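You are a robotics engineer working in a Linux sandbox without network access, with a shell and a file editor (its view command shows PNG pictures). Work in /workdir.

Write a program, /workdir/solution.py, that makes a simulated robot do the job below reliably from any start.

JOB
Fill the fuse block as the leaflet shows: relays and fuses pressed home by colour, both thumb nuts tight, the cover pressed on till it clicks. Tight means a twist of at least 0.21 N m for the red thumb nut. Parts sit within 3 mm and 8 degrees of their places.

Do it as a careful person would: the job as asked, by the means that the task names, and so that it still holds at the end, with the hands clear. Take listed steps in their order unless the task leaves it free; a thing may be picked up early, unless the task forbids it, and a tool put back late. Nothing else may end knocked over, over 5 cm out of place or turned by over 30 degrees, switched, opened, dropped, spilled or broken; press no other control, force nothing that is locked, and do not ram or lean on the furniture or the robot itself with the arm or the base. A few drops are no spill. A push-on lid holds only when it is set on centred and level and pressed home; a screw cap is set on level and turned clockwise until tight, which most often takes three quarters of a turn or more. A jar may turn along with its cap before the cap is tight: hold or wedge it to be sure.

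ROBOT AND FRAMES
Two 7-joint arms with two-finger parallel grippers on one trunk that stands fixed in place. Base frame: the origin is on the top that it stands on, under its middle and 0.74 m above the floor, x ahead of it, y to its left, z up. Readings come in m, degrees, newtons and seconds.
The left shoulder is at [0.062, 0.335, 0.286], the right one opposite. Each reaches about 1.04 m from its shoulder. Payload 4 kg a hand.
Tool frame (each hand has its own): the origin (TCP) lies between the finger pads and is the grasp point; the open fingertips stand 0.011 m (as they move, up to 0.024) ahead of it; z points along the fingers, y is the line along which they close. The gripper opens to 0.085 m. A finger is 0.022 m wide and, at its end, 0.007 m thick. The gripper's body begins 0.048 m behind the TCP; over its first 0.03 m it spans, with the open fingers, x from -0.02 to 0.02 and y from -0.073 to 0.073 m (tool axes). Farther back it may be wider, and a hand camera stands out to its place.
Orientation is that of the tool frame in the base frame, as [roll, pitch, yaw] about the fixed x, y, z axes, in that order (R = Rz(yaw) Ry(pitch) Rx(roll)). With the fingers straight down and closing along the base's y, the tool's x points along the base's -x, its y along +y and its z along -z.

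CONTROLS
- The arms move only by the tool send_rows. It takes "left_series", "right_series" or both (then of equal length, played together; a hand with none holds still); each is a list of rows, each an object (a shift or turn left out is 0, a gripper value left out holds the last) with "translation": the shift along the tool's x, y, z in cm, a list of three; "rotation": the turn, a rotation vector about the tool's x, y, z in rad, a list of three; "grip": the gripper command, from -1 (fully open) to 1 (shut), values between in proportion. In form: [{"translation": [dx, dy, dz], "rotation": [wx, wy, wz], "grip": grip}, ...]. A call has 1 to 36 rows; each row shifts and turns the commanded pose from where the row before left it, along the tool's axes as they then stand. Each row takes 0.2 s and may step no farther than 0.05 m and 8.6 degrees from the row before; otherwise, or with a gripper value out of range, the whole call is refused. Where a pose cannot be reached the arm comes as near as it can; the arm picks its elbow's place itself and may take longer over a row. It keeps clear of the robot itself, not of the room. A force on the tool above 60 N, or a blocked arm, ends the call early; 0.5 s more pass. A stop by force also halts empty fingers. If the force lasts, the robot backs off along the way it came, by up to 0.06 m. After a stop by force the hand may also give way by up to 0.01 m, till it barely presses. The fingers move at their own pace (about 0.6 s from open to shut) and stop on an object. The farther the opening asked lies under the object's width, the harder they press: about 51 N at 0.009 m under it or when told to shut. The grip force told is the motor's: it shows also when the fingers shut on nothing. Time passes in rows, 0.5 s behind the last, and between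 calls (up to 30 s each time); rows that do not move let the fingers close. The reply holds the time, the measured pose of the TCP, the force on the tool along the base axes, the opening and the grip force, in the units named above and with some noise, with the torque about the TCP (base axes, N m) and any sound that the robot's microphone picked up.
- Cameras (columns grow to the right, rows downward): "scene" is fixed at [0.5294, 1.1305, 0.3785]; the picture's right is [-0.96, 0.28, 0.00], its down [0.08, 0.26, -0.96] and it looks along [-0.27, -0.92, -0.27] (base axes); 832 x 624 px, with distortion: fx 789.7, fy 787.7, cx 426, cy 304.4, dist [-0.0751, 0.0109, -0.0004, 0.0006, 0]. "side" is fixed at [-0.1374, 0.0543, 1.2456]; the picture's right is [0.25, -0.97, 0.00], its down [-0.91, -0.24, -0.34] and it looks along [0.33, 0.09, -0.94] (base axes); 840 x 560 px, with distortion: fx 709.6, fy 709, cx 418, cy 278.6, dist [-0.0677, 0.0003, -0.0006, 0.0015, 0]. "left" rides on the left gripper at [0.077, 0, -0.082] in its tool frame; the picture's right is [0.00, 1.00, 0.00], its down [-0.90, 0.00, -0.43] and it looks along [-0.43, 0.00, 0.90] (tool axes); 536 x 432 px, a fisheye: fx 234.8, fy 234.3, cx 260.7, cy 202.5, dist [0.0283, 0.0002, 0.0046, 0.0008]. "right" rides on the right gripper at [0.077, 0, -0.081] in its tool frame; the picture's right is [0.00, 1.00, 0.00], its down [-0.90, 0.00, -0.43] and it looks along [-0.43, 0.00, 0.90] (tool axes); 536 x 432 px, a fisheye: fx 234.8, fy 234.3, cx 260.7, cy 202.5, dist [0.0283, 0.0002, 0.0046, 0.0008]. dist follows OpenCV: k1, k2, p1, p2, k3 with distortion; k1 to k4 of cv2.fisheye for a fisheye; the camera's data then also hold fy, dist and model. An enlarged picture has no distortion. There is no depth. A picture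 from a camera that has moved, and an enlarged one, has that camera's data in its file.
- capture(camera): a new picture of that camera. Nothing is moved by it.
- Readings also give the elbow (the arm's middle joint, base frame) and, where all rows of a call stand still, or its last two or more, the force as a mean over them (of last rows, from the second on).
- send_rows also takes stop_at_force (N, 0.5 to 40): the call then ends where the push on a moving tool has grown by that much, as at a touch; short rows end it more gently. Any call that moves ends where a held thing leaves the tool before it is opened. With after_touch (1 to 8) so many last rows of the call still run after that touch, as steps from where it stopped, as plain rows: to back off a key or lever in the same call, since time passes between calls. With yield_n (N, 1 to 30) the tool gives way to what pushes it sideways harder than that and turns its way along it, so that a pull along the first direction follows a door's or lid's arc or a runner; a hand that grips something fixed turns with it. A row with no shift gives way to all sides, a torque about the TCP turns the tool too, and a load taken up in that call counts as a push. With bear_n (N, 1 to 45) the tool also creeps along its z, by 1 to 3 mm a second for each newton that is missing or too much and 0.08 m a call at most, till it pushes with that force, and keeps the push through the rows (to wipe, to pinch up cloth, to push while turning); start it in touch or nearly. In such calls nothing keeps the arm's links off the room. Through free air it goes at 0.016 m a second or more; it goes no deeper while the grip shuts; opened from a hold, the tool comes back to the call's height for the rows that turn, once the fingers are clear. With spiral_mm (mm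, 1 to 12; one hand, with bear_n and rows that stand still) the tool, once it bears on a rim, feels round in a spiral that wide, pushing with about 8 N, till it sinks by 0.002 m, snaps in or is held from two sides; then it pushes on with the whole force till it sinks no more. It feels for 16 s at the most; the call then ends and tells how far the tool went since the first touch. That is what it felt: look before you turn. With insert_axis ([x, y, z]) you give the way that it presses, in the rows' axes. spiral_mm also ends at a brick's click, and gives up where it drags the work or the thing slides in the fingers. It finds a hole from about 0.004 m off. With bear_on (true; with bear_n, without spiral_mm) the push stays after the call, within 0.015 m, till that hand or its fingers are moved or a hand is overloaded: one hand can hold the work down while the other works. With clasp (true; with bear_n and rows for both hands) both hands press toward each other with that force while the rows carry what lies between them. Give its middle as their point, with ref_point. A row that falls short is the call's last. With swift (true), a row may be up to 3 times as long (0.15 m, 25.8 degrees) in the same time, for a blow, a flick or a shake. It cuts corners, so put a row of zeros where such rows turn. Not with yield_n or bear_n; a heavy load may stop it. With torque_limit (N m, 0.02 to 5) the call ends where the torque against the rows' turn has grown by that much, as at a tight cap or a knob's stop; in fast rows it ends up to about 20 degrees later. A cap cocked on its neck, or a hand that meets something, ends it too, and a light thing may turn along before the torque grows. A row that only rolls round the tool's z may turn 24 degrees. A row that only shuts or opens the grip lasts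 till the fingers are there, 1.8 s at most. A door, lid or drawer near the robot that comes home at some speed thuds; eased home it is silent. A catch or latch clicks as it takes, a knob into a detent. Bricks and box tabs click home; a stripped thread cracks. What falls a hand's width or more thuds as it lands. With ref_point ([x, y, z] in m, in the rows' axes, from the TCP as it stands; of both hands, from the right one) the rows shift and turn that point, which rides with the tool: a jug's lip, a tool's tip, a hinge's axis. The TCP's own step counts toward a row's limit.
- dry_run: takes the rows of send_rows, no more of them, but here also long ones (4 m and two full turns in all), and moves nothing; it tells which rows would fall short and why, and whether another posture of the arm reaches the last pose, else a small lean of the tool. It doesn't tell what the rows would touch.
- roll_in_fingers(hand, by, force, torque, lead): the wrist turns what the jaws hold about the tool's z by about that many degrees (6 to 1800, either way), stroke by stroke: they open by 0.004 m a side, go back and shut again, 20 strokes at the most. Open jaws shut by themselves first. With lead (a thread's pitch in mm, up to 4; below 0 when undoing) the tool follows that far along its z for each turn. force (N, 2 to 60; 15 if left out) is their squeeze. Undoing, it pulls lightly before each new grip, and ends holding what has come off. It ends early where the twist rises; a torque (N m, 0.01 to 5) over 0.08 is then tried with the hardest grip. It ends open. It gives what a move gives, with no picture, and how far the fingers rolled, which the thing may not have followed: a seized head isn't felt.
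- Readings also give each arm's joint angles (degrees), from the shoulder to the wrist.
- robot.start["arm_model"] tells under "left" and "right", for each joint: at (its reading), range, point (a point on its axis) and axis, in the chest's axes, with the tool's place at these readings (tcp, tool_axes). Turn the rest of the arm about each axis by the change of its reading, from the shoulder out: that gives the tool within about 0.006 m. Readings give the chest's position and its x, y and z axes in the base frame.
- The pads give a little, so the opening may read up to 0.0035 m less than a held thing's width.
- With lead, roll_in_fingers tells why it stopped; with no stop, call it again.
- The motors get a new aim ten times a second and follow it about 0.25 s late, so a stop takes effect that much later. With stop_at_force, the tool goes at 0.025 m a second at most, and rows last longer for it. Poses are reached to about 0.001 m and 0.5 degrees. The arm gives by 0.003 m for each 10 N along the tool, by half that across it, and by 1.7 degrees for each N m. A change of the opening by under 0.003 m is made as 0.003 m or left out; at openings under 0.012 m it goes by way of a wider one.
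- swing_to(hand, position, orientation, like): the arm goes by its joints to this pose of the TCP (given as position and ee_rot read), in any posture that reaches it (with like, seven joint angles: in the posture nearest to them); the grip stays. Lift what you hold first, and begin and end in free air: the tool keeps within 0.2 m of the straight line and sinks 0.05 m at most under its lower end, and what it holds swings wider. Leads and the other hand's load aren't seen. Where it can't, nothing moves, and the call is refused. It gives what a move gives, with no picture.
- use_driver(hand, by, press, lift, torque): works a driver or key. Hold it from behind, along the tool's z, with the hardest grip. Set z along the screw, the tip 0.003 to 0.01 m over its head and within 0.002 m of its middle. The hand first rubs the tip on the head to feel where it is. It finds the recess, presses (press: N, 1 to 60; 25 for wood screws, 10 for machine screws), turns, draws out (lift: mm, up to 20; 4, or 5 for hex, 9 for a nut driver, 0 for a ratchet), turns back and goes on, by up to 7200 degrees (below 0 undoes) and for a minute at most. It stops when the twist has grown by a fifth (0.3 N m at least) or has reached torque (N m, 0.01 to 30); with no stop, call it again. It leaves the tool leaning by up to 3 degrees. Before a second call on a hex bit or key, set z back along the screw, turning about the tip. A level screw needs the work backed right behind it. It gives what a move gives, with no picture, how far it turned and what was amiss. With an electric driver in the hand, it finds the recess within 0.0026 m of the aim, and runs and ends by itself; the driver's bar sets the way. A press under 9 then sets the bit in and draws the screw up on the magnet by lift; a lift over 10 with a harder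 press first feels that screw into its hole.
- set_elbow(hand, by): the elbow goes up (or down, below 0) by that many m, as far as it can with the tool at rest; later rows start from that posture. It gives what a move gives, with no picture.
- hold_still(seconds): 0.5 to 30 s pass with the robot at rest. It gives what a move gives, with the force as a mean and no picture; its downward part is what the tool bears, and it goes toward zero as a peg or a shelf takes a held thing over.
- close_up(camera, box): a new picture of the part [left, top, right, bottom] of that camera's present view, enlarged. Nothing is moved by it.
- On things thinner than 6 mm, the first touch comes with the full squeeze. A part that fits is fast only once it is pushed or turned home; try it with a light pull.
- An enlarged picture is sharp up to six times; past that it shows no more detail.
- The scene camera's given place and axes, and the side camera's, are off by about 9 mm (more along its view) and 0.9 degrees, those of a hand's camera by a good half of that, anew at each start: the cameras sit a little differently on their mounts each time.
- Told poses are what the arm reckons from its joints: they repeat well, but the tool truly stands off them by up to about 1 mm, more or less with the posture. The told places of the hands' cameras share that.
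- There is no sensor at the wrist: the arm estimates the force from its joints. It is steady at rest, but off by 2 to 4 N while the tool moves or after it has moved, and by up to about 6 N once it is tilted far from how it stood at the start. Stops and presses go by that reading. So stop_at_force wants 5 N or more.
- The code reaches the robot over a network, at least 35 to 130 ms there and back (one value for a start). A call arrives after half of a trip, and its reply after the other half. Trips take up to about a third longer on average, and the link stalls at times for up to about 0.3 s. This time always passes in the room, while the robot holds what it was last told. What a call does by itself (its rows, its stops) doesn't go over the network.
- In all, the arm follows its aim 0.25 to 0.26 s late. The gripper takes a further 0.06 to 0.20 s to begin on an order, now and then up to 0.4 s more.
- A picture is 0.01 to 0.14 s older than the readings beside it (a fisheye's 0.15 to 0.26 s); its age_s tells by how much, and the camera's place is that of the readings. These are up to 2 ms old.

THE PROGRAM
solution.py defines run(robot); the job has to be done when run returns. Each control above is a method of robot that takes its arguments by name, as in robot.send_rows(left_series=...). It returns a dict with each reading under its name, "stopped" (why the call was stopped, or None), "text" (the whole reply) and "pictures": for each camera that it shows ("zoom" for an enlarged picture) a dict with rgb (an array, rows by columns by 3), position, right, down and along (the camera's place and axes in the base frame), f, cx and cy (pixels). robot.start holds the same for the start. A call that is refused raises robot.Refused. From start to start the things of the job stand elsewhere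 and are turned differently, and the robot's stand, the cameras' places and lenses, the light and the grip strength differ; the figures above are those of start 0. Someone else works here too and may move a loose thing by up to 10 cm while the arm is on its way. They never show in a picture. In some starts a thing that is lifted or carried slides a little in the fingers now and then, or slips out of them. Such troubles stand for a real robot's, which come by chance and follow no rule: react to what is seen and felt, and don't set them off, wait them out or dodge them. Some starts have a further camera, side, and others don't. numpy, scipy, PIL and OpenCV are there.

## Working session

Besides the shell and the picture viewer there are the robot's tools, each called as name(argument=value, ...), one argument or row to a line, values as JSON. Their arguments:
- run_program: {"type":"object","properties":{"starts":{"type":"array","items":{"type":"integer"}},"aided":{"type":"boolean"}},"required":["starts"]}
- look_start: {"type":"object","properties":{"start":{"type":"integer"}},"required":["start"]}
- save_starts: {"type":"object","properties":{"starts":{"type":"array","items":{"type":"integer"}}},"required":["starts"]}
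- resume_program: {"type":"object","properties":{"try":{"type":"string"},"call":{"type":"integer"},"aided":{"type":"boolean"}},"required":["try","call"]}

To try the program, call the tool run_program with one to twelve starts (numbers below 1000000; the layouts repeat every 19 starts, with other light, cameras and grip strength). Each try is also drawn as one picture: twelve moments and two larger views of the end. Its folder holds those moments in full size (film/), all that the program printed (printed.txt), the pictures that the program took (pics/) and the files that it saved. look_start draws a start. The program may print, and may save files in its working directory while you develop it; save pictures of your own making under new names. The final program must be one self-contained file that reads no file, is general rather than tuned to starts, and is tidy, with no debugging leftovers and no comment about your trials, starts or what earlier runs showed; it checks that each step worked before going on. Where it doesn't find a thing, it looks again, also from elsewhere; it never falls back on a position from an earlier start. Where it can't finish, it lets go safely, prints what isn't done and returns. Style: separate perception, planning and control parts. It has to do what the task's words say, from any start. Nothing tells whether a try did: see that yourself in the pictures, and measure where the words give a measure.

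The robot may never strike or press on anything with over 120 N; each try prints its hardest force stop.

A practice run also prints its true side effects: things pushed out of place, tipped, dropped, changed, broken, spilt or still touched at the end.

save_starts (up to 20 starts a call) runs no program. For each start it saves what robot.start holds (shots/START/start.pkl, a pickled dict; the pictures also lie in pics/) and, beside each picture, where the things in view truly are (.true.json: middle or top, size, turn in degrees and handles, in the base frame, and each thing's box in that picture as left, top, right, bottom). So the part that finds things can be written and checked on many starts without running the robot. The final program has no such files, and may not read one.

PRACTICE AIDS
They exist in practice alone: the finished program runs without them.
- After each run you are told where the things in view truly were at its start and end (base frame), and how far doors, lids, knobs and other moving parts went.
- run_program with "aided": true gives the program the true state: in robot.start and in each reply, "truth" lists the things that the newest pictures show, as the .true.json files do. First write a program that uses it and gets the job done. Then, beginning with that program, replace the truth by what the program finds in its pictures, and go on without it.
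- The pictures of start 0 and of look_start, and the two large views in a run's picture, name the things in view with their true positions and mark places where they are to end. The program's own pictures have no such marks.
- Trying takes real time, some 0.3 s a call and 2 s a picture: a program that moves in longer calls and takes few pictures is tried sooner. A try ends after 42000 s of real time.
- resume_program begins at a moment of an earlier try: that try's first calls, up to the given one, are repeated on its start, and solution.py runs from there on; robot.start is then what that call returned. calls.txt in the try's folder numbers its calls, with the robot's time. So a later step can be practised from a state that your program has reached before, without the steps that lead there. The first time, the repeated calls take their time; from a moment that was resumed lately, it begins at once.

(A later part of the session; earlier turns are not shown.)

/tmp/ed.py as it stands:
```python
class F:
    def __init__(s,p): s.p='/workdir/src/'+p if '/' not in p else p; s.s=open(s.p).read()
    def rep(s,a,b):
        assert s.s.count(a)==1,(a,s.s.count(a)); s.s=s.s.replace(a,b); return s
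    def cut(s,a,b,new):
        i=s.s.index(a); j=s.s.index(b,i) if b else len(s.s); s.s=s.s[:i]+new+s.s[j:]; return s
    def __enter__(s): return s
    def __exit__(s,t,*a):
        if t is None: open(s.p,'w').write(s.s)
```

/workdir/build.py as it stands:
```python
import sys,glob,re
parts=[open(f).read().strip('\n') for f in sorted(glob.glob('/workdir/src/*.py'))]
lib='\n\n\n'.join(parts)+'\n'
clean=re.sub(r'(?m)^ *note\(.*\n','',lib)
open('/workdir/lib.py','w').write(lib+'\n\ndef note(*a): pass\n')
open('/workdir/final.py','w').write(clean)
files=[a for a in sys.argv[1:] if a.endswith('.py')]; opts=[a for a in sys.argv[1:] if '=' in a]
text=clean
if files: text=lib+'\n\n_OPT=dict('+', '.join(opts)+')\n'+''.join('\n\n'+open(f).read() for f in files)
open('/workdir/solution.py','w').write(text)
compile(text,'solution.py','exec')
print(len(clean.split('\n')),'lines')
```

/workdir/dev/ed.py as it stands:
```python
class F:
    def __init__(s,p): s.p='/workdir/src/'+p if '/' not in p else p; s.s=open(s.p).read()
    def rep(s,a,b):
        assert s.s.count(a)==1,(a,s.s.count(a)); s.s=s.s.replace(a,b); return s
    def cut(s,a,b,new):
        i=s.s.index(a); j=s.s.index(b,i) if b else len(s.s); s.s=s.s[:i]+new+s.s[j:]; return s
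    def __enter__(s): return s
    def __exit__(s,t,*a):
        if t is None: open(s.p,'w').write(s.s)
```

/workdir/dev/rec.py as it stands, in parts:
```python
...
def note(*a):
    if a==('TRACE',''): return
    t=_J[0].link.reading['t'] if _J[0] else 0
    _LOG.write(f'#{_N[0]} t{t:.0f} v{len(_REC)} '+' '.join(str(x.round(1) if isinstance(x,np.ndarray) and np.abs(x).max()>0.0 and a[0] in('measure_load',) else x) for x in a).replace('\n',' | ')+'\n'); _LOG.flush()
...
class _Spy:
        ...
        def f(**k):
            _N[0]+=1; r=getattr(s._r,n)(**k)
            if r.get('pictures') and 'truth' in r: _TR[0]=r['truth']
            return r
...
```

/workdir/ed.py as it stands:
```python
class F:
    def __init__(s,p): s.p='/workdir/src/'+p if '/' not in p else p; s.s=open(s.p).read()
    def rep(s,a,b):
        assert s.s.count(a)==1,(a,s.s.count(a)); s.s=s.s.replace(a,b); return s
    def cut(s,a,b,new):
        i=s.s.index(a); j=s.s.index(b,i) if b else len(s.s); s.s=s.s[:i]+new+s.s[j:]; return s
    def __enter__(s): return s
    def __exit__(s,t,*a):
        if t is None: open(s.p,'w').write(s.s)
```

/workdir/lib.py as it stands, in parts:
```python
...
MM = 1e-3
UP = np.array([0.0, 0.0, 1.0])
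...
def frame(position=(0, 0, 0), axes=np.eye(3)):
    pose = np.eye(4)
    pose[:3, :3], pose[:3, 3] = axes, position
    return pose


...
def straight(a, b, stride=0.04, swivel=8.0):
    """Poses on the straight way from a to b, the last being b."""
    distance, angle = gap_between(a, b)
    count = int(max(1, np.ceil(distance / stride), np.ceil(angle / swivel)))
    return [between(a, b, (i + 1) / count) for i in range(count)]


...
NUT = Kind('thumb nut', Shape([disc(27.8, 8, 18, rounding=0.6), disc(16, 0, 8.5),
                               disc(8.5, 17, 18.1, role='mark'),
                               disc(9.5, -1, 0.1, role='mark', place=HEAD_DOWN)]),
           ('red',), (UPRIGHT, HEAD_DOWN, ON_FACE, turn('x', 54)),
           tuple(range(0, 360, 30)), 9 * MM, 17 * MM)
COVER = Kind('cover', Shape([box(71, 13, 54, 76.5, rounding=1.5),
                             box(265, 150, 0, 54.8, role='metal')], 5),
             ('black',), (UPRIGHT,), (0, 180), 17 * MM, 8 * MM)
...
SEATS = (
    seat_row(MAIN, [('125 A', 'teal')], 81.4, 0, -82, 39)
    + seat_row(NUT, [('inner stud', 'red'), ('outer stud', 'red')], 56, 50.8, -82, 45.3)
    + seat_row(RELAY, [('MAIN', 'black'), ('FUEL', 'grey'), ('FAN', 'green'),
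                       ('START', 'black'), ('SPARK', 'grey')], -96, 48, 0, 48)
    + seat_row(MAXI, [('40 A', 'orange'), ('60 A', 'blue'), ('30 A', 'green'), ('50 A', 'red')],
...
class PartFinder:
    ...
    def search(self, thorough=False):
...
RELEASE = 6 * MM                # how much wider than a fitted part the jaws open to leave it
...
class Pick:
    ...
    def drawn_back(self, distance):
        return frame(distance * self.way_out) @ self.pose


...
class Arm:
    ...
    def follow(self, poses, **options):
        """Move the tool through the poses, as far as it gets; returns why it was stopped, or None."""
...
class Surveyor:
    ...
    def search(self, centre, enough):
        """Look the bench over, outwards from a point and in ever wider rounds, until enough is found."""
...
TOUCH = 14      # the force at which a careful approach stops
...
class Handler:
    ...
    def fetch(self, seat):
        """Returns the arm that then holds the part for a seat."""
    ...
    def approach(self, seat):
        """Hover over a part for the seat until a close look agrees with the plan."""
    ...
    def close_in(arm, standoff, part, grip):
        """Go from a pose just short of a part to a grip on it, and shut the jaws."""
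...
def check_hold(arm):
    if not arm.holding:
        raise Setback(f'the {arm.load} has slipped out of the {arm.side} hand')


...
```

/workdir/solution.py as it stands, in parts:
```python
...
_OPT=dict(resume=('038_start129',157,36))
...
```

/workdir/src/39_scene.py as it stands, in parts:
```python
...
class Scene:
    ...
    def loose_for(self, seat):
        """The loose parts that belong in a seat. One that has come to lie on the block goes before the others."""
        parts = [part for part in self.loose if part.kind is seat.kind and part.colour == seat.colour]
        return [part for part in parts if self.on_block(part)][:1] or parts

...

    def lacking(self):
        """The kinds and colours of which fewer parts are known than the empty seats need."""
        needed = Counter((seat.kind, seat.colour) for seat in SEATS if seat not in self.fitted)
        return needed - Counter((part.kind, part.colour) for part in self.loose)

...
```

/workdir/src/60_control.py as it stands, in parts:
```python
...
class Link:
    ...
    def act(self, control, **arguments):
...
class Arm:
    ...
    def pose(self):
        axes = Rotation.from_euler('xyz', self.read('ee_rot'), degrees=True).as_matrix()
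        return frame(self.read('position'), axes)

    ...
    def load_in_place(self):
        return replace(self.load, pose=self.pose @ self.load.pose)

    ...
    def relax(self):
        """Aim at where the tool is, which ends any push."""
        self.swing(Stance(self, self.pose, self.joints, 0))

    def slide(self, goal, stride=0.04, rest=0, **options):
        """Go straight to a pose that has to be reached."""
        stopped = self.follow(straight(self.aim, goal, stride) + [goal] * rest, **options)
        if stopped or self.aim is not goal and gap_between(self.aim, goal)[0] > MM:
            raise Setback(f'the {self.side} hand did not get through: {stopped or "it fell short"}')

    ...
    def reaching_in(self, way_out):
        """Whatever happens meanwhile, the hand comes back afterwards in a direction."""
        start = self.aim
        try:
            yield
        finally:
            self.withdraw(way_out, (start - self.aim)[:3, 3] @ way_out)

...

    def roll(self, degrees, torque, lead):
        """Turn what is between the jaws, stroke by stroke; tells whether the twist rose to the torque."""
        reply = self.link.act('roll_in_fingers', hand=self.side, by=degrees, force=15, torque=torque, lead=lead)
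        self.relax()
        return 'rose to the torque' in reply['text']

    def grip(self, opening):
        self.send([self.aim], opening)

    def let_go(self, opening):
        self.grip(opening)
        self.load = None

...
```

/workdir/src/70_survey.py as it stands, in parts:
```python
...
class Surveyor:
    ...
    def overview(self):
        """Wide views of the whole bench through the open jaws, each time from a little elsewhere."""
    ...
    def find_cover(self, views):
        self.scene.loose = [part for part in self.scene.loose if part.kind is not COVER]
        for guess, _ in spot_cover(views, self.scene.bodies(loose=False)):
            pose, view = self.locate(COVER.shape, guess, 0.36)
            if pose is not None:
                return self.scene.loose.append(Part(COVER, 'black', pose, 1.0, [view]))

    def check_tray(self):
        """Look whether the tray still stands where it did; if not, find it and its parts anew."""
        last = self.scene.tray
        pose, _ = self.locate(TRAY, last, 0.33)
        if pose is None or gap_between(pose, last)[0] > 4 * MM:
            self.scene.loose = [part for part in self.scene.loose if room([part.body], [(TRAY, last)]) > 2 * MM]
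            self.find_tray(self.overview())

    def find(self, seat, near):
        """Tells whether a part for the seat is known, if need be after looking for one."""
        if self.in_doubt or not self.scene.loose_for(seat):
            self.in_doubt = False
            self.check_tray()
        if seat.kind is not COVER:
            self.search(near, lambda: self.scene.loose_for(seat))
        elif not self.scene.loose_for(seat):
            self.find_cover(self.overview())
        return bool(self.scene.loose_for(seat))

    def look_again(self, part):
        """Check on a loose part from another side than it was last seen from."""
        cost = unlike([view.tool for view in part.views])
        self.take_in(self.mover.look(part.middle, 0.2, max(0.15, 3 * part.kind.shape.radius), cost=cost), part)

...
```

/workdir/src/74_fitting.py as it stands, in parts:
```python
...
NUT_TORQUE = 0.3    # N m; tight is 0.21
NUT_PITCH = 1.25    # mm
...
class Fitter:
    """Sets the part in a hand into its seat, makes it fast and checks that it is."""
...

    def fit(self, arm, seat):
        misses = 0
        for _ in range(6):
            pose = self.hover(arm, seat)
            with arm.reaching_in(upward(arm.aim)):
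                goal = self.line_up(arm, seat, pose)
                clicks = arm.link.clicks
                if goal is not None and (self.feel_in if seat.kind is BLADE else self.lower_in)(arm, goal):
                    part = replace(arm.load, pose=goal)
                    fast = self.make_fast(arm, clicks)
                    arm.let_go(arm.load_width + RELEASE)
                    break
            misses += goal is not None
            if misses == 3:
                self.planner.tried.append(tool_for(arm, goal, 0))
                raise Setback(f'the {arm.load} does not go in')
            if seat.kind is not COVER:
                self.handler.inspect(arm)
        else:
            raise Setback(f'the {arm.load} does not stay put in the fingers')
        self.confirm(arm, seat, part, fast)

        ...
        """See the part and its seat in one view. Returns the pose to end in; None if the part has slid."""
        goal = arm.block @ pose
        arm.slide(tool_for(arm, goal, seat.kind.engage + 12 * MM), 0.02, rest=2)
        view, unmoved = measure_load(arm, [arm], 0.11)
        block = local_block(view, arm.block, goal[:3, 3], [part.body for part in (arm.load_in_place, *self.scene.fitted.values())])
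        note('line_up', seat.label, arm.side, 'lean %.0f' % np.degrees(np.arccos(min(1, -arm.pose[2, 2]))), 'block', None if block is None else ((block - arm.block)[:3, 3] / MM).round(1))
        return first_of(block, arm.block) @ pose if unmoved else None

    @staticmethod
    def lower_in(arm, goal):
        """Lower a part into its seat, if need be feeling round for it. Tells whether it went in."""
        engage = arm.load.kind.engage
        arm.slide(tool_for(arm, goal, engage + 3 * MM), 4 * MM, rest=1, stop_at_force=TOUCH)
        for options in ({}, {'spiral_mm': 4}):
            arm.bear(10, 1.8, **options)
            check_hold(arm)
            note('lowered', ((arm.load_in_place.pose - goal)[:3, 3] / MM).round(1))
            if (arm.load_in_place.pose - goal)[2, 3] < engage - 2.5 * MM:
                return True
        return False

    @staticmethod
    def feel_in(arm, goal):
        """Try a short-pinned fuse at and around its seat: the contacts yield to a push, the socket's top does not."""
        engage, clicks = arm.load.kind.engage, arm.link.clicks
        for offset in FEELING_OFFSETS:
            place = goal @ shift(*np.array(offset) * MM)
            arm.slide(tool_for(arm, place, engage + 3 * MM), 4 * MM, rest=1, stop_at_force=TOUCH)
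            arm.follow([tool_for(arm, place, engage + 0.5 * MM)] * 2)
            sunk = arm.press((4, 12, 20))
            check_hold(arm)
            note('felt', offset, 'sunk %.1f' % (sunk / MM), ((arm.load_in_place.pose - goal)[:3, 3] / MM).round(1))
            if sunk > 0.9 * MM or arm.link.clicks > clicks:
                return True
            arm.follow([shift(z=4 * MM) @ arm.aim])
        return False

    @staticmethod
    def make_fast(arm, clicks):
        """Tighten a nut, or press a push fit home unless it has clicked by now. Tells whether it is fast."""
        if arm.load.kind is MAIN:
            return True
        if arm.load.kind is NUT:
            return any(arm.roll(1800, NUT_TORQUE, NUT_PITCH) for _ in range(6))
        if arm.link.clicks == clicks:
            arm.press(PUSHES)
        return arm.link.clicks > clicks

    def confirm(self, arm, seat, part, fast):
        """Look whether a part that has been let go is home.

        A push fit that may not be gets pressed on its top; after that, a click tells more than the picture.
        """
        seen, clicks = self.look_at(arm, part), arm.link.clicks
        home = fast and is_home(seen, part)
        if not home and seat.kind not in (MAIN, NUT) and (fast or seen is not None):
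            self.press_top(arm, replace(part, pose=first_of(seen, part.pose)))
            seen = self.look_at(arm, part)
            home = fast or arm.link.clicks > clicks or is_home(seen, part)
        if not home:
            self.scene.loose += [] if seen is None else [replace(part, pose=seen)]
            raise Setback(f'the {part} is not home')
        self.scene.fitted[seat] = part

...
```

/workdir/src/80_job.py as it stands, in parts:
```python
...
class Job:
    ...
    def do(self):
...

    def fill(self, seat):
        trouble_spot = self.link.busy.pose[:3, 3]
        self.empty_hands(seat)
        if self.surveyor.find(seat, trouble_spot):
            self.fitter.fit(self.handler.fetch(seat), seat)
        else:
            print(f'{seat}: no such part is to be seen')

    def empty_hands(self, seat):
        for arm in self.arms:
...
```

```bash
cd /workdir && cut -c1-260 runs/039_start129/log.txt; grep -h -A1 "stopped: the twist" runs/03[178]_*/log.txt | grep -c twist; for r in runs/03[178]_*; do grep -E "lowered|roll_in|look_at red thumb" $r/log.txt | grep -B1 -A1 roll_in | awk '/lowered/{printf "| low %s ", $NF} /roll_in/{for(i=1;i<=NF;i++) if($i=="rolled:") printf "%s ",$(i+1)} /look_at/{printf "z%s ", $(NF-4)}'; echo; done | head -40
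```

```text
#157 t468 v0 start [ 277.4 -267.2   86.1] [ 69.6  55.2  -0.8  59.2   0.8  64.8 -10.2] 0.0279
#158 t533 v0     roll_in_fingers left F [0.4, 1.1, -0.4] w 0.0411 fingers rolled: 910.0 strokes: 6
#158 t533 v0 rolled [ 277.6 -266.6   85.9] [ 53.1  62.2 -44.1  58.7  40.8  71.8 158.3] 0.0411 -0.25, 0.16, 0.0] | right_opening: 0.0361 | right_gripper_force: 0.0 | right_joint angles: [-52.8, 13.1, 2.0, 81.8, -0.6, 85.3, 24.8] | right_elbow: [0.1131, -0.409, 
#159 t534 v0 relaxed [ 277.6 -266.6   85.7]
#160 t593 v0     roll_in_fingers left F [-0.5, 0.1, 1.1] w 0.0411 fingers rolled: 720.0 strokes: 5
#160 t593 v0 rolled [ 277.8 -267.3   85.9] [ 52.8  62.6 -45.   58.2  41.4  72.3 159. ] 0.0411 .24, 0.17, -0.02] | right_opening: 0.0361 | right_gripper_force: 0.1 | right_joint angles: [-52.8, 13.1, 2.0, 81.8, -0.7, 85.3, 24.8] | right_elbow: [0.1131, -0.409, 
#161 t594 v0 relaxed [ 277.7 -267.3   85.8]
#162 t610 v0     roll_in_fingers left F [-2.0, 0.1, -0.9] w 0.0 fingers rolled: 0.0 strokes: 0 stopped: the grip shut on nothing
#162 t610 v0 rolled [ 278.2 -269.5   90.1] [67.  55.5 -7.3 58.5  7.  65.4 -3.2] 0.0  0.0361 | right_gripper_force: 0.0 | right_joint angles: [-52.8, 13.1, 2.0, 81.8, -0.7, 85.3, 24.8] | right_elbow: [0.1131, -0.409, 0.6959] | chest position: [-0.0001, 0.0, 0.2
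#163 t610 v0 relaxed [ 278.2 -269.5   90.1]
#163 t610 v0 END real 537 cpu 1
51
| low ] 900.0 720.0 541.0 z0.3] | low 8.2] 970.0 890.0 296.0 z1.1] 
| low 7.9] 950.0 900.0 296.0 z1.2] | low 7.6] 950.0 900.0 295.0 z0.6] 
| low ] 980.0 498.0 668.0 z0.4] | low ] 940.0 890.0 322.0 z1.2] 
| low 8.1] 970.0 900.0 260.0 z1.1] | low ] 970.0 720.0 475.0 z0.9] 
| low 8.6] 980.0 880.0 296.0 z1.6] | low ] 970.0 890.0 296.0 z1.6] 

| low 8.3] 900.0 730.0 502.0 z0.8] | low 7.9] 940.0 710.0 502.0 z0.7] 
| low ] 980.0 880.0 296.0 z1.1] | low ] 920.0 900.0 321.0 z1.4] 
| low ] 980.0 880.0 296.0 z] | low 7.1] 940.0 890.0 328.0 z1.6] 
| low ] 980.0 880.0 302.0 z1.7] | low 7.5] 920.0 900.0 321.0 z1.5] 
| low 7.9] 980.0 880.0 270.0 z] | low 7.6] 970.0 710.0 475.0 z0.9] 
| low 8.2] 980.0 558.0 610.0 z1.3] | low 8.] 940.0 720.0 492.0 z0.9] 
| low ] 930.0 710.0 486.0 z0.7] | low 8.2] 960.0 710.0 476.0 z1.2] 
| low 7.7] 910.0 720.0 502.0 z1.7] | low 7.9] 970.0 890.0 296.0 z1.1] 
| low 8.3] 900.0 720.0 540.0 z0.1] | low 8.4] 940.0 890.0 322.0 z1.1] 
| low 7.9] 950.0 900.0 296.0 z1.8] | low 7.9] 950.0 720.0 476.0 z1.1] 
| low 8.1] 900.0 900.0 322.0 z1.4] | low 8.4] 970.0 720.0 466.0 z1.3] 
| low 8.4] 940.0 730.0 476.0 z1.1] | low 7.8] 920.0 900.0 321.0 z0.6] 
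| low 7.7] 960.0 720.0 476.0 z1.9] | low 8.1] 920.0 720.0 502.0 z1.1] 
| low ] 980.0 880.0 302.0 z1.4] | low 8.3] 940.0 710.0 502.0 z1.1] 
| low 8.1] 940.0 720.0 476.0 z0.5] | low 7.9] 950.0 900.0 302.0 z1.5] 
| low 8.4] 980.0 720.0 450.0 z1.7] | low 7.6] 910.0 720.0 180.0 0.0 0.0 0.0 z2.5] 
| low 7.9] 980.0 498.0 668.0 z1.5] | low 7.8] 970.0 720.0 465.0 z1.1] 
| low ] 930.0 720.0 501.0 z] | low 7.6] 950.0 900.0 296.0 z1.2] 
| low 7.9] 970.0 710.0 475.0 z1.3] | low 7.7] 920.0 720.0 508.0 z0.9] 
| low 8.2] 910.0 720.0 502.0 z0.5] | low 8.2] 940.0 890.0 322.0 z0.1] 
| low 7.6] 910.0 900.0 322.0 z0.8] | low 7.9] 970.0 900.0 286.0 z0.8] 
```

```bash
cd /workdir && ./py - <<'E'
from ed import F
with F('60_control.py') as f:
    f.cut("    def roll(self,","    def grip(self",'''    def roll(self, degrees, torque, lead):
        """Turn what is between the jaws, stroke by stroke. Returns how far, and whether the twist rose to the torque."""
        text = self.link.act('roll_in_fingers', hand=self.side, by=degrees, force=15, torque=torque, lead=lead)['text']
        self.relax()
        rolled = re.search(r'fingers rolled: (\\d+)', text)
        return int(rolled[1]) if rolled else 0, 'rose to the torque' in text

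''')
with F('39_scene.py') as f:
    f.rep('''    def lacking(self):''','''    def on_stud(self, part, seat):
        """Whether a nut stands on a seat's stud, so that its thread may have taken."""
        offset = (part.pose - self.block @ seat.pose)[:3, 3]
        return part.kind is NUT and part.pose[2, 2] > 0.9 and np.linalg.norm(offset[:2]) < 4 * MM and offset[2] < NUT.engage

    def lacking(self):''')
with F('74_fitting.py') as f:
    f.rep('''    def fit(self, arm, seat):
        misses = 0
''','''    def fill(self, seat):
        if self.scene.on_stud(self.scene.loose_for(seat)[0], seat):
            self.tighten_again(seat)
        else:
            self.fit(self.handler.fetch(seat), seat)

    def fit(self, arm, seat):
        misses = 0
''')
    f.rep("fast = self.make_fast(arm, clicks)","fast = self.make_fast(arm, goal, clicks)")
    f.rep('''    @staticmethod
    def make_fast(arm, clicks):''','''    def make_fast(self, arm, goal, clicks):''')
    f.rep("return any(arm.roll(1800, NUT_TORQUE, NUT_PITCH) for _ in range(6))","return self.tighten(arm, goal)")
    f.rep('''    def confirm(self,''','''    @staticmethod
    def tighten(arm, goal):
        """Screw a nut on, going down with it after each round of strokes. Tells whether it is tight."""
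        start, travel, turns = arm.pose[:3, 3], (arm.load_in_place.pose - goal)[2, 3] - MM, 0.0
        with contextlib.suppress(Setback):
            for _ in range(6):
                degrees, tight = arm.roll(1800, NUT_TORQUE, NUT_PITCH)
                note('rolled', degrees, (arm.pose[:3, 3] - start) / MM)
                if tight or not degrees:
                    return tight
                turns += degrees / 360
                arm.grip(arm.load_width + 2 * RELEASE)
                lower = start - min(turns * NUT_PITCH * MM, max(travel, 0)) * UP
                arm.slide(frame(lower, arm.aim[:3, :3]), 4 * MM, rest=1, stop_at_force=TOUCH)
        return False

    def tighten_again(self, seat):
        """Take a new grip on a nut that is on its stud but not yet tight."""
        pick = self.handler.approach(seat)
        arm, goal = pick.arm, pick.arm.block @ seat.pose
        with arm.reaching_in(UP):
            arm.slide(pick.drawn_back(25 * MM), 0.02)
            self.handler.close_in(arm, pick.drawn_back(12 * MM), pick.part, pick.grip)
            tight = self.tighten(arm, goal)
            arm.let_go(arm.load_width + RELEASE)
        self.scene.loose.remove(pick.part)
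        self.confirm(arm, seat, replace(pick.part, pose=goal), tight)

    def confirm(self,''')
with F('80_job.py') as f:
    f.rep("self.fitter.fit(self.handler.fetch(seat), seat)","self.fitter.fill(seat)")
E
cat > dev/t_nut.py <<'E'
def _test(J):
    # the first tightening is cut short, so that the nut has to be gripped anew
    real=Fitter.tighten; n=[0]
    def short(arm,goal):
        n[0]+=1
        if n[0]==1:
            arm.roll(1800,NUT_TORQUE,NUT_PITCH); return False
        return real(arm,goal)
    Fitter.tighten=staticmethod(short)
    J.do()
E
grep -n snapshot runs/038_start129/log.txt | head -4; python build.py dev/rec.py dev/t_nut.py until=2 "resume=('038_start129',97)"
```

```text
3:#78 t153 v23 snapshot seat 0 real 206
12:#97 t183 v27 snapshot seat 1 real 241
23:#122 t393 v31 snapshot seat 2 real 473
41:#172 t635 v38 snapshot seat 2 real 727
2704 lines
```

resume_program(
  try="038_start129",
  call=97,
  aided=true,
)

```text
start 129: the program ran to its end; ended at 671 s after 93 calls; force stops 0; side effects: none; picture: runs/040_start129/film.png
truly, at the start (base frame, m): main fuse middle [0.333, -0.556, 0.028], turned -90.0 degrees; black plug-in relay middle [0.442, -0.468, 0.014], turned -111.0 degrees; grey plug-in relay middle [0.478, -0.377, 0.014], turned 17.0 degrees; green plug-in relay middle [0.383, -0.52, 0.025], turned -90.0 degrees; black plug-in relay middle [0.383, -0.568, 0.025], turned -90.0 degrees; grey plug-in relay middle [0.383, -0.424, 0.025], turned -90.0 degrees; orange maxi fuse middle [0.325, -0.456, 0.023], turned -90.0 degrees; blue maxi fuse middle [0.328, -0.316, 0.004], turned -161.0 degrees; green maxi fuse middle [0.325, -0.498, 0.023], turned -90.0 degrees; red maxi fuse middle [0.325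, -0.414, 0.023], turned -90.0 degrees; red blade fuse middle [0.269, -0.455, 0.021], turned -90.0 degrees; blue blade fuse middle [0.169, -0.311, 0.002], turned 129.0 degrees; beige blade fuse middle [0.269, -0.513, 0.021], turned -90.0 degrees; yellow blade fuse middle [0.224, -0.306, 0.002], turned -106.0 degrees; blue blade fuse middle [0.117, -0.411, 0.002], turned -21.0 degrees; green blade fuse middle [0.269, -0.426, 0.021], turned -90.0 degrees
truly, at the end (base frame, m): main fuse middle [0.277, -0.242, 0.045], turned 90.0 degrees; black plug-in relay middle [0.442, -0.468, 0.014], turned -111.0 degrees; grey plug-in relay middle [0.478, -0.377, 0.014], turned 17.0 degrees; green plug-in relay middle [0.383, -0.52, 0.025], turned -90.0 degrees; black plug-in relay middle [0.383, -0.568, 0.025], turned -90.0 degrees; grey plug-in relay middle [0.383, -0.424, 0.025], turned -90.0 degrees; orange maxi fuse middle [0.325, -0.456, 0.023], turned -90.0 degrees; blue maxi fuse middle [0.328, -0.316, 0.004], turned -161.0 degrees; green maxi fuse middle [0.325, -0.498, 0.023], turned -90.0 degrees; red maxi fuse middle [0.325, -0.414, 0.023], turned -90.0 degrees; red blade fuse middle [0.269, -0.455, 0.021], turned -90.0 degrees; blue blade fuse middle [0.169, -0.311, 0.002], turned 129.0 degrees; beige blade fuse middle [0.269, -0.513, 0.021], turned -90.0 degrees; yellow blade fuse middle [0.224, -0.306, 0.002], turned -106.0 degrees; blue blade fuse middle [0.117, -0.411, 0.002], turned -21.0 degrees; green blade fuse middle [0.269, -0.426, 0.021], turned -90.0 degrees
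red thumb nut (inner stud): the red thumb nut is not home
ABORT until
```

```bash
cd /workdir && cut -c1-220 runs/040_start129/log.txt; for s in 126 138 127 133 124 123 120 130; do echo "== $s"; grep -B4 -A3 PRINT runs/038_start$s/log.txt | grep -v -E "snapshot|held err|   press|look_at" | grep -v "filled and covered" | cut -c1-190 | head -14; done
```

```text
#97 t183 v0 snapshot seat 1 real 120
#97 t183 v0 pick_for == red thumb nut (inner stud): right fit at [ 0.19  -0.579  0.009] q0.92 up 1.00 lean 1 gripcost 0.7 
#106 t196 v2 shut right w 27.3 for 27.8
#110 t205 v3 measure_load right 1 moved [-0.1  0.   0. ] ang 0.1 q 0.86
#110 t205 v3 line_up inner stud right lean 0 block [-0.2  0.   0. ]
#112 t209 v3     send_rows right bear_n=10 F [0.6, 0.1, 11.6] w 0.0273
#113 t210 v3 lowered [0.  0.2 8.2]
#114 t277 v3     roll_in_fingers right F [1.6, 0.6, 1.2] w 0.0407 fingers rolled: 980.0 strokes: 6
#118 t281 v4 look_at red thumb nut off [-0.3 -0.1  5.5] ang 0.9 q 0.93
#118 t281 v4 PRINT red thumb nut (inner stud): the red thumb nut is not home
#118 t281 v4 snapshot seat 1 real 221
#121 t288 v5 pick_for == red thumb nut (inner stud): left fit at [ 0.277 -0.216  0.06 ] q0.90 up 1.00 lean 1 gripcost 0.7 
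#129 t298 v6 shut left w 27.9 for 27.8
#130 t359 v6     roll_in_fingers left F [-1.2, 2.2, -0.7] w 0.0411 fingers rolled: 790.0 strokes: 5
#131 t360 v6 rolled 790 [1.7 0.2 0.2]
#134 t410 v6     roll_in_fingers left F [-1.0, 1.3, -1.2] w 0.0407 fingers rolled: 373.0 strokes: 5 stopped: the twist at the wrist rose to the torque asked for
#135 t411 v6 rolled 373 [ 1.2 -0.2 -1.8]
#138 t414 v7 look_at red thumb nut off [-0.3  0.1  1.3] ang 1.1 q 0.91
#138 t414 v7 snapshot seat 2 real 338
#138 t414 v7 pick_for == red thumb nut (outer stud): right move at [ 0.225 -0.522  0.009] q0.93 up 1.00 lean 15 gripcost 3.1 
#147 t424 v9 shut right w 27.3 for 27.8
#148 t426 v9 resting_place [ 0.18 -0.08  0.01] 
#158 t449 v10 pick_for == red thumb nut (outer stud): left fit at [ 0.18  -0.08   0.009] q0.91 up 1.00 lean 0 gripcost 0.7 
#170 t474 v12 shut left w 27.9 for 27.8
#174 t481 v13 measure_load left 1 moved [-0.   0.   0.3] ang 0.3 q 0.84
#174 t481 v13 line_up outer stud left lean 0 block None
#176 t485 v13     send_rows left bear_n=10 F [-1.3, 3.6, 9.8] w 0.0279
#177 t486 v13 lowered [-0.   0.4  7.8]
#178 t549 v13     roll_in_fingers left F [-0.4, 2.0, -1.4] w 0.0411 fingers rolled: 910.0 strokes: 6
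#179 t550 v13 rolled 910 [ 0.7 -0.7  0.2]
#182 t611 v13     roll_in_fingers left F [-2.4, 1.4, -0.1] w 0.0411 fingers rolled: 720.0 strokes: 5
#183 t612 v13 rolled 720 [ 0.4  0.4 -3.1]
#186 t667 v13     roll_in_fingers left F [-1.5, 0.9, -1.6] w 0.0407 fingers rolled: 501.0 strokes: 5 stopped: the twist at the wrist rose to the torque asked for
#187 t668 v13 rolled 501 [ 0.5  0.4 -5.9]
#190 t671 v14 look_at red thumb nut off [0.  0.6 1. ] ang 1.3 q 0.91
#190 t671 v14 ABORT until
#190 t671 v14 END real 546 cpu 7
== 126
#675 t1452 v130 pick_for == black cover (top): left fit at [0.288 0.582 0.065] q1.00 up 1.00 lean 0 gripcost 0.1 
#682 t1466 v132 PRINT black cover (top): the black cover is no longer where it was
#708 t1503 v140 pick_for == black cover (top): left fit at [0.387 0.593 0.065] q1.00 up 1.00 lean 0 gripcost 0.1 
#717 t1514 v142 shut left w 13.9 for 13.0
--
#729 t1532 v143     send_rows left F [0.7, 2.2, 33.2] w 0.0139 heard: snap
#735 t1548 v144 END real 1799 cpu 128
== 138
#515 t1230 v99 pick_for == yellow blade fuse (20 A): right fit at [ 0.295 -0.028  0.031] q0.97 up 1.00 lean 10 gripcost 3.8 cpu 12.8
#524 t1257 v101 shut right w 0.0 for 5.1
#526 t1261 v101 PRINT yellow blade fuse (20 A): the right hand did not get hold of the yellow blade fuse
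#532 t1266 v103 pick_for == yellow blade fuse (20 A): right fit at [ 0.297 -0.029  0.024] q0.96 up 1.00 lean 20 gripcost 7.5 cpu 18.0
#541 t1298 v105 shut right w 5.3 for 5.1
--
#707 t1570 v126     send_rows left F [0.2, 0.9, 34.1] w 0.014 heard: snap
#713 t1579 v127 END real 1791 cpu 117
== 127
#434 t1180 v84 pick_for == red blade fuse (10 A): left drag at [ 0.134 -0.294  0.003] q0.84 up 0.00 lean 40 gripcost 6.7 cpu 13.7
#444 t1224 v86 PRINT red blade fuse (10 A): the part has been lost from sight
#470 t1266 v94 pick_for == red blade fuse (10 A): left move at [ 0.084 -0.246  0.003] q0.82 up 0.00 lean 30 gripcost 11.6 cpu 8.9
#483 t1306 v96 shut left w 19.3 for 19.2
--
#831 t1939 v149     send_rows right F [-1.9, -3.7, 25.5] w 0.014 heard: snap
#838 t1951 v150 END real 2258 cpu 219
== 133
#474 t1155 v92 pick_for == blue blade fuse (15 A): left pass at [0.159 0.005 0.003] q0.88 up 0.00 lean 0 gripcost 4.2 
#484 t1178 v94 PRINT blue blade fuse (15 A): the blue blade fuse is no longer where it was
#487 t1181 v95 pick_for == blue blade fuse (15 A): left pass at [ 0.097 -0.112  0.003] q0.82 up 0.00 lean 0 gripcost 4.2 
#496 t1194 v97 shut left w 18.4 for 18.2
--
#758 t1676 v144     send_rows left F [-2.3, -1.4, 33.4] w 0.014 heard: snap
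#764 t1689 v145 END real 1942 cpu 148
== 124
#120 t410 v31     roll_in_fingers left F [-0.7, -1.9, -1.0] w 0.0411 fingers rolled: 476.0 strokes: 5 stopped: the twist at the wrist rose to the torque asked for
#124 t414 v32 pick_for == red thumb nut (outer stud): left pass at [ 0.267 -0.264  0.009] q0.84 up -1.00 lean 0 gripcost 0.9 
#131 t427 v34 PRINT red thumb nut (outer stud): the red thumb nut is no longer where it was
#137 t433 v36 pick_for == red thumb nut (outer stud): left pass at [ 0.197 -0.241  0.009] q0.79 up -1.00 lean 0 gripcost 1.0 
#146 t446 v38 shut left w 16.1 for 16.0
--
#517 t1255 v102 pick_for == beige blade fuse (5 A): left move at [ 0.107 -0.049  0.003] q0.89 up -0.08 lean 15 gripcost 9.0 cpu 19.5
#524 t1292 v103 pick_for == beige blade fuse (5 A): left drag at [ 0.107 -0.049  0.003] q0.95 up 0.00 lean 0 gripcost 0.0 cpu 13.3
#528 t1312 v104 PRINT beige blade fuse (5 A): there is no way to drag the beige blade fuse clear
#531 t1328 v105 pick_for == beige blade fuse (5 A): left drag at [ 0.107 -0.049  0.003] q0.95 up -0.00 lean 0 gripcost 0.0 cpu 18.2
#542 t1373 v107 pick_for == beige blade fuse (5 A): left pass at [ 0.106 -0.079  0.003] q0.90 up -0.00 lean 0 gripcost 4.1 
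--
#758 t1746 v142     send_rows left F [-2.3, -1.9, 26.9] w 0.0141 heard: snap
#764 t1759 v143 END real 2027 cpu 221
== 123
#93 t182 v26 pick_for == red thumb nut (inner stud): right fit at [ 0.256 -0.163  0.027] q0.90 up 1.00 lean 0 gripcost 0.7 
#103 t197 v28 shut right w 27.6 for 27.8
#107 t208 v28     swing_to right F [0.8, -0.1, 0.3] w 0.0 stopped (right hand): the held thing left the tool; the commanded pose is now the measured one
#107 t208 v28 PRINT red thumb nut (inner stud): the right arm was stopped: stopped (right hand): the held thing left the tool; the commanded pose is now the measured one
#110 t211 v29 pick_for == red thumb nut (inner stud): left pass at [ 0.15  -0.267  0.009] q0.75 up -1.00 lean 15 gripcost 3.7 
#122 t236 v31 shut left w 15.6 for 16.0
--
#852 t1991 v157     send_rows left F [-1.9, -0.8, 33.2] w 0.014 heard: snap
#859 t2003 v158 END real 2155 cpu 118
== 120
#135 t577 v31 pick_for == black relay (MAIN): right fit at [ 0.332 -0.122  0.03 ] q0.88 up 1.00 lean 0 gripcost 0.2 
#145 t592 v33 shut right w 28.1 for 28.0
#146 t594 v33     send_rows right F [0.1, 0.0, -0.1] w 0.0 stopped in row 8 (right hand): the held thing left the tool; the commanded pose is now the measured one
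#146 t594 v33 PRINT black relay (MAIN): the black relay has slipped out of the right hand
#149 t596 v34 pick_for == black relay (MAIN): left pass at [ 0.395 -0.27   0.014] q0.81 up -0.00 lean 0 gripcost 0.1 
#159 t615 v36 shut left w 28.1 for 28.0
--
#205 t715 v45 pick_for == grey relay (FUEL): right fit at [ 0.333 -0.074  0.03 ] q0.84 up 1.00 lean 0 gripcost 0.2 
#214 t729 v47 shut right w 28.1 for 28.0
#216 t734 v47     swing_to right F [0.6, -0.9, 0.6] w 0.0 stopped (right hand): the held thing left the tool; the commanded pose is now the measured one
#216 t734 v47 PRINT grey relay (FUEL): the right arm was stopped: stopped (right hand): the held thing left the tool; the commanded pose is now the measured one
#219 t737 v48 pick_for == grey relay (FUEL): left pass at [ 0.392 -0.032  0.014] q0.81 up -0.00 lean 0 gripcost 0.2 
#230 t760 v50 shut left w 28.1 for 28.0
--
== 130
#173 t661 v40 pick_for == grey relay (FUEL): left fit at [ 0.394 -0.042  0.03 ] q0.87 up 1.00 lean 0 gripcost 0.2 
#182 t674 v42 shut left w 27.9 for 28.0
#183 t675 v42     send_rows left F [-1.4, 0.5, -1.2] w 0.0 stopped in row 7 (left hand): the held thing left the tool; the commanded pose is now the measured one
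#183 t675 v42 PRINT grey relay (FUEL): the grey relay has slipped out of the left hand
#186 t678 v43 pick_for == grey relay (FUEL): right pass at [0.224 0.105 0.014] q0.82 up 0.00 lean 0 gripcost 0.1 cpu 2.1
#198 t701 v45 shut right w 27.9 for 28.0
--
#751 t1622 v145     send_rows left F [-3.3, -4.5, 24.4] w 0.0141 heard: snap
#757 t1631 v146 END real 1874 cpu 128
```

```bash
cd /workdir && ./py - <<'E'
from ed import F
with F('70_survey.py') as f:
    f.cut("    def find(self, seat, near):","    def look_again(",'''    def find(self, seat, near):
        """Tells whether a part for the seat is known, after looking for any of its sort that have gone missing."""
        def all_known():
            return not self.scene.lacking()[seat.kind, seat.colour]

        if self.in_doubt or not all_known():
            self.in_doubt = False
            self.check_tray()
        if seat.kind is not COVER:
            self.search(near, all_known)
        elif not all_known():
            self.find_cover(self.overview())
        return bool(self.scene.loose_for(seat))

''')
E
cat > dev/t_drop.py <<'E'
def _test(J):
    rng=np.random.default_rng(int(abs(J.link.robot.start['pictures']['left']['rgb'].astype(int).sum()))%100000)
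    todo={SEATS[i] for i in ([0] if rng.random()<0.5 else [rng.integers(1,3)])+[rng.integers(3,8),rng.integers(8,12),rng.integers(12,18)]+[18]*(rng.random()<_OPT.get('cover',0.5))}
    real=Fitter.hover
    def hover(self,arm,seat):
        pose=real(self,arm,seat)
        if seat in todo:
            todo.discard(seat)
            off=np.r_[rng.uniform(-0.03,0.03,2),0.0]
            arm.follow(straight(arm.aim,frame(off)@arm.aim,0.02)+[frame(off)@arm.aim])
            note('DROP',seat,arm.load_in_place.middle)
            arm.grip(0.06); arm.grip(0); check_hold(arm)
        return pose
    Fitter.hover=hover
    J.do()
E
cp -r src bak/src_041; python build.py dev/rec.py dev/t_drop.py setbacks=24 tmax=4500
```

```text
2707 lines
```

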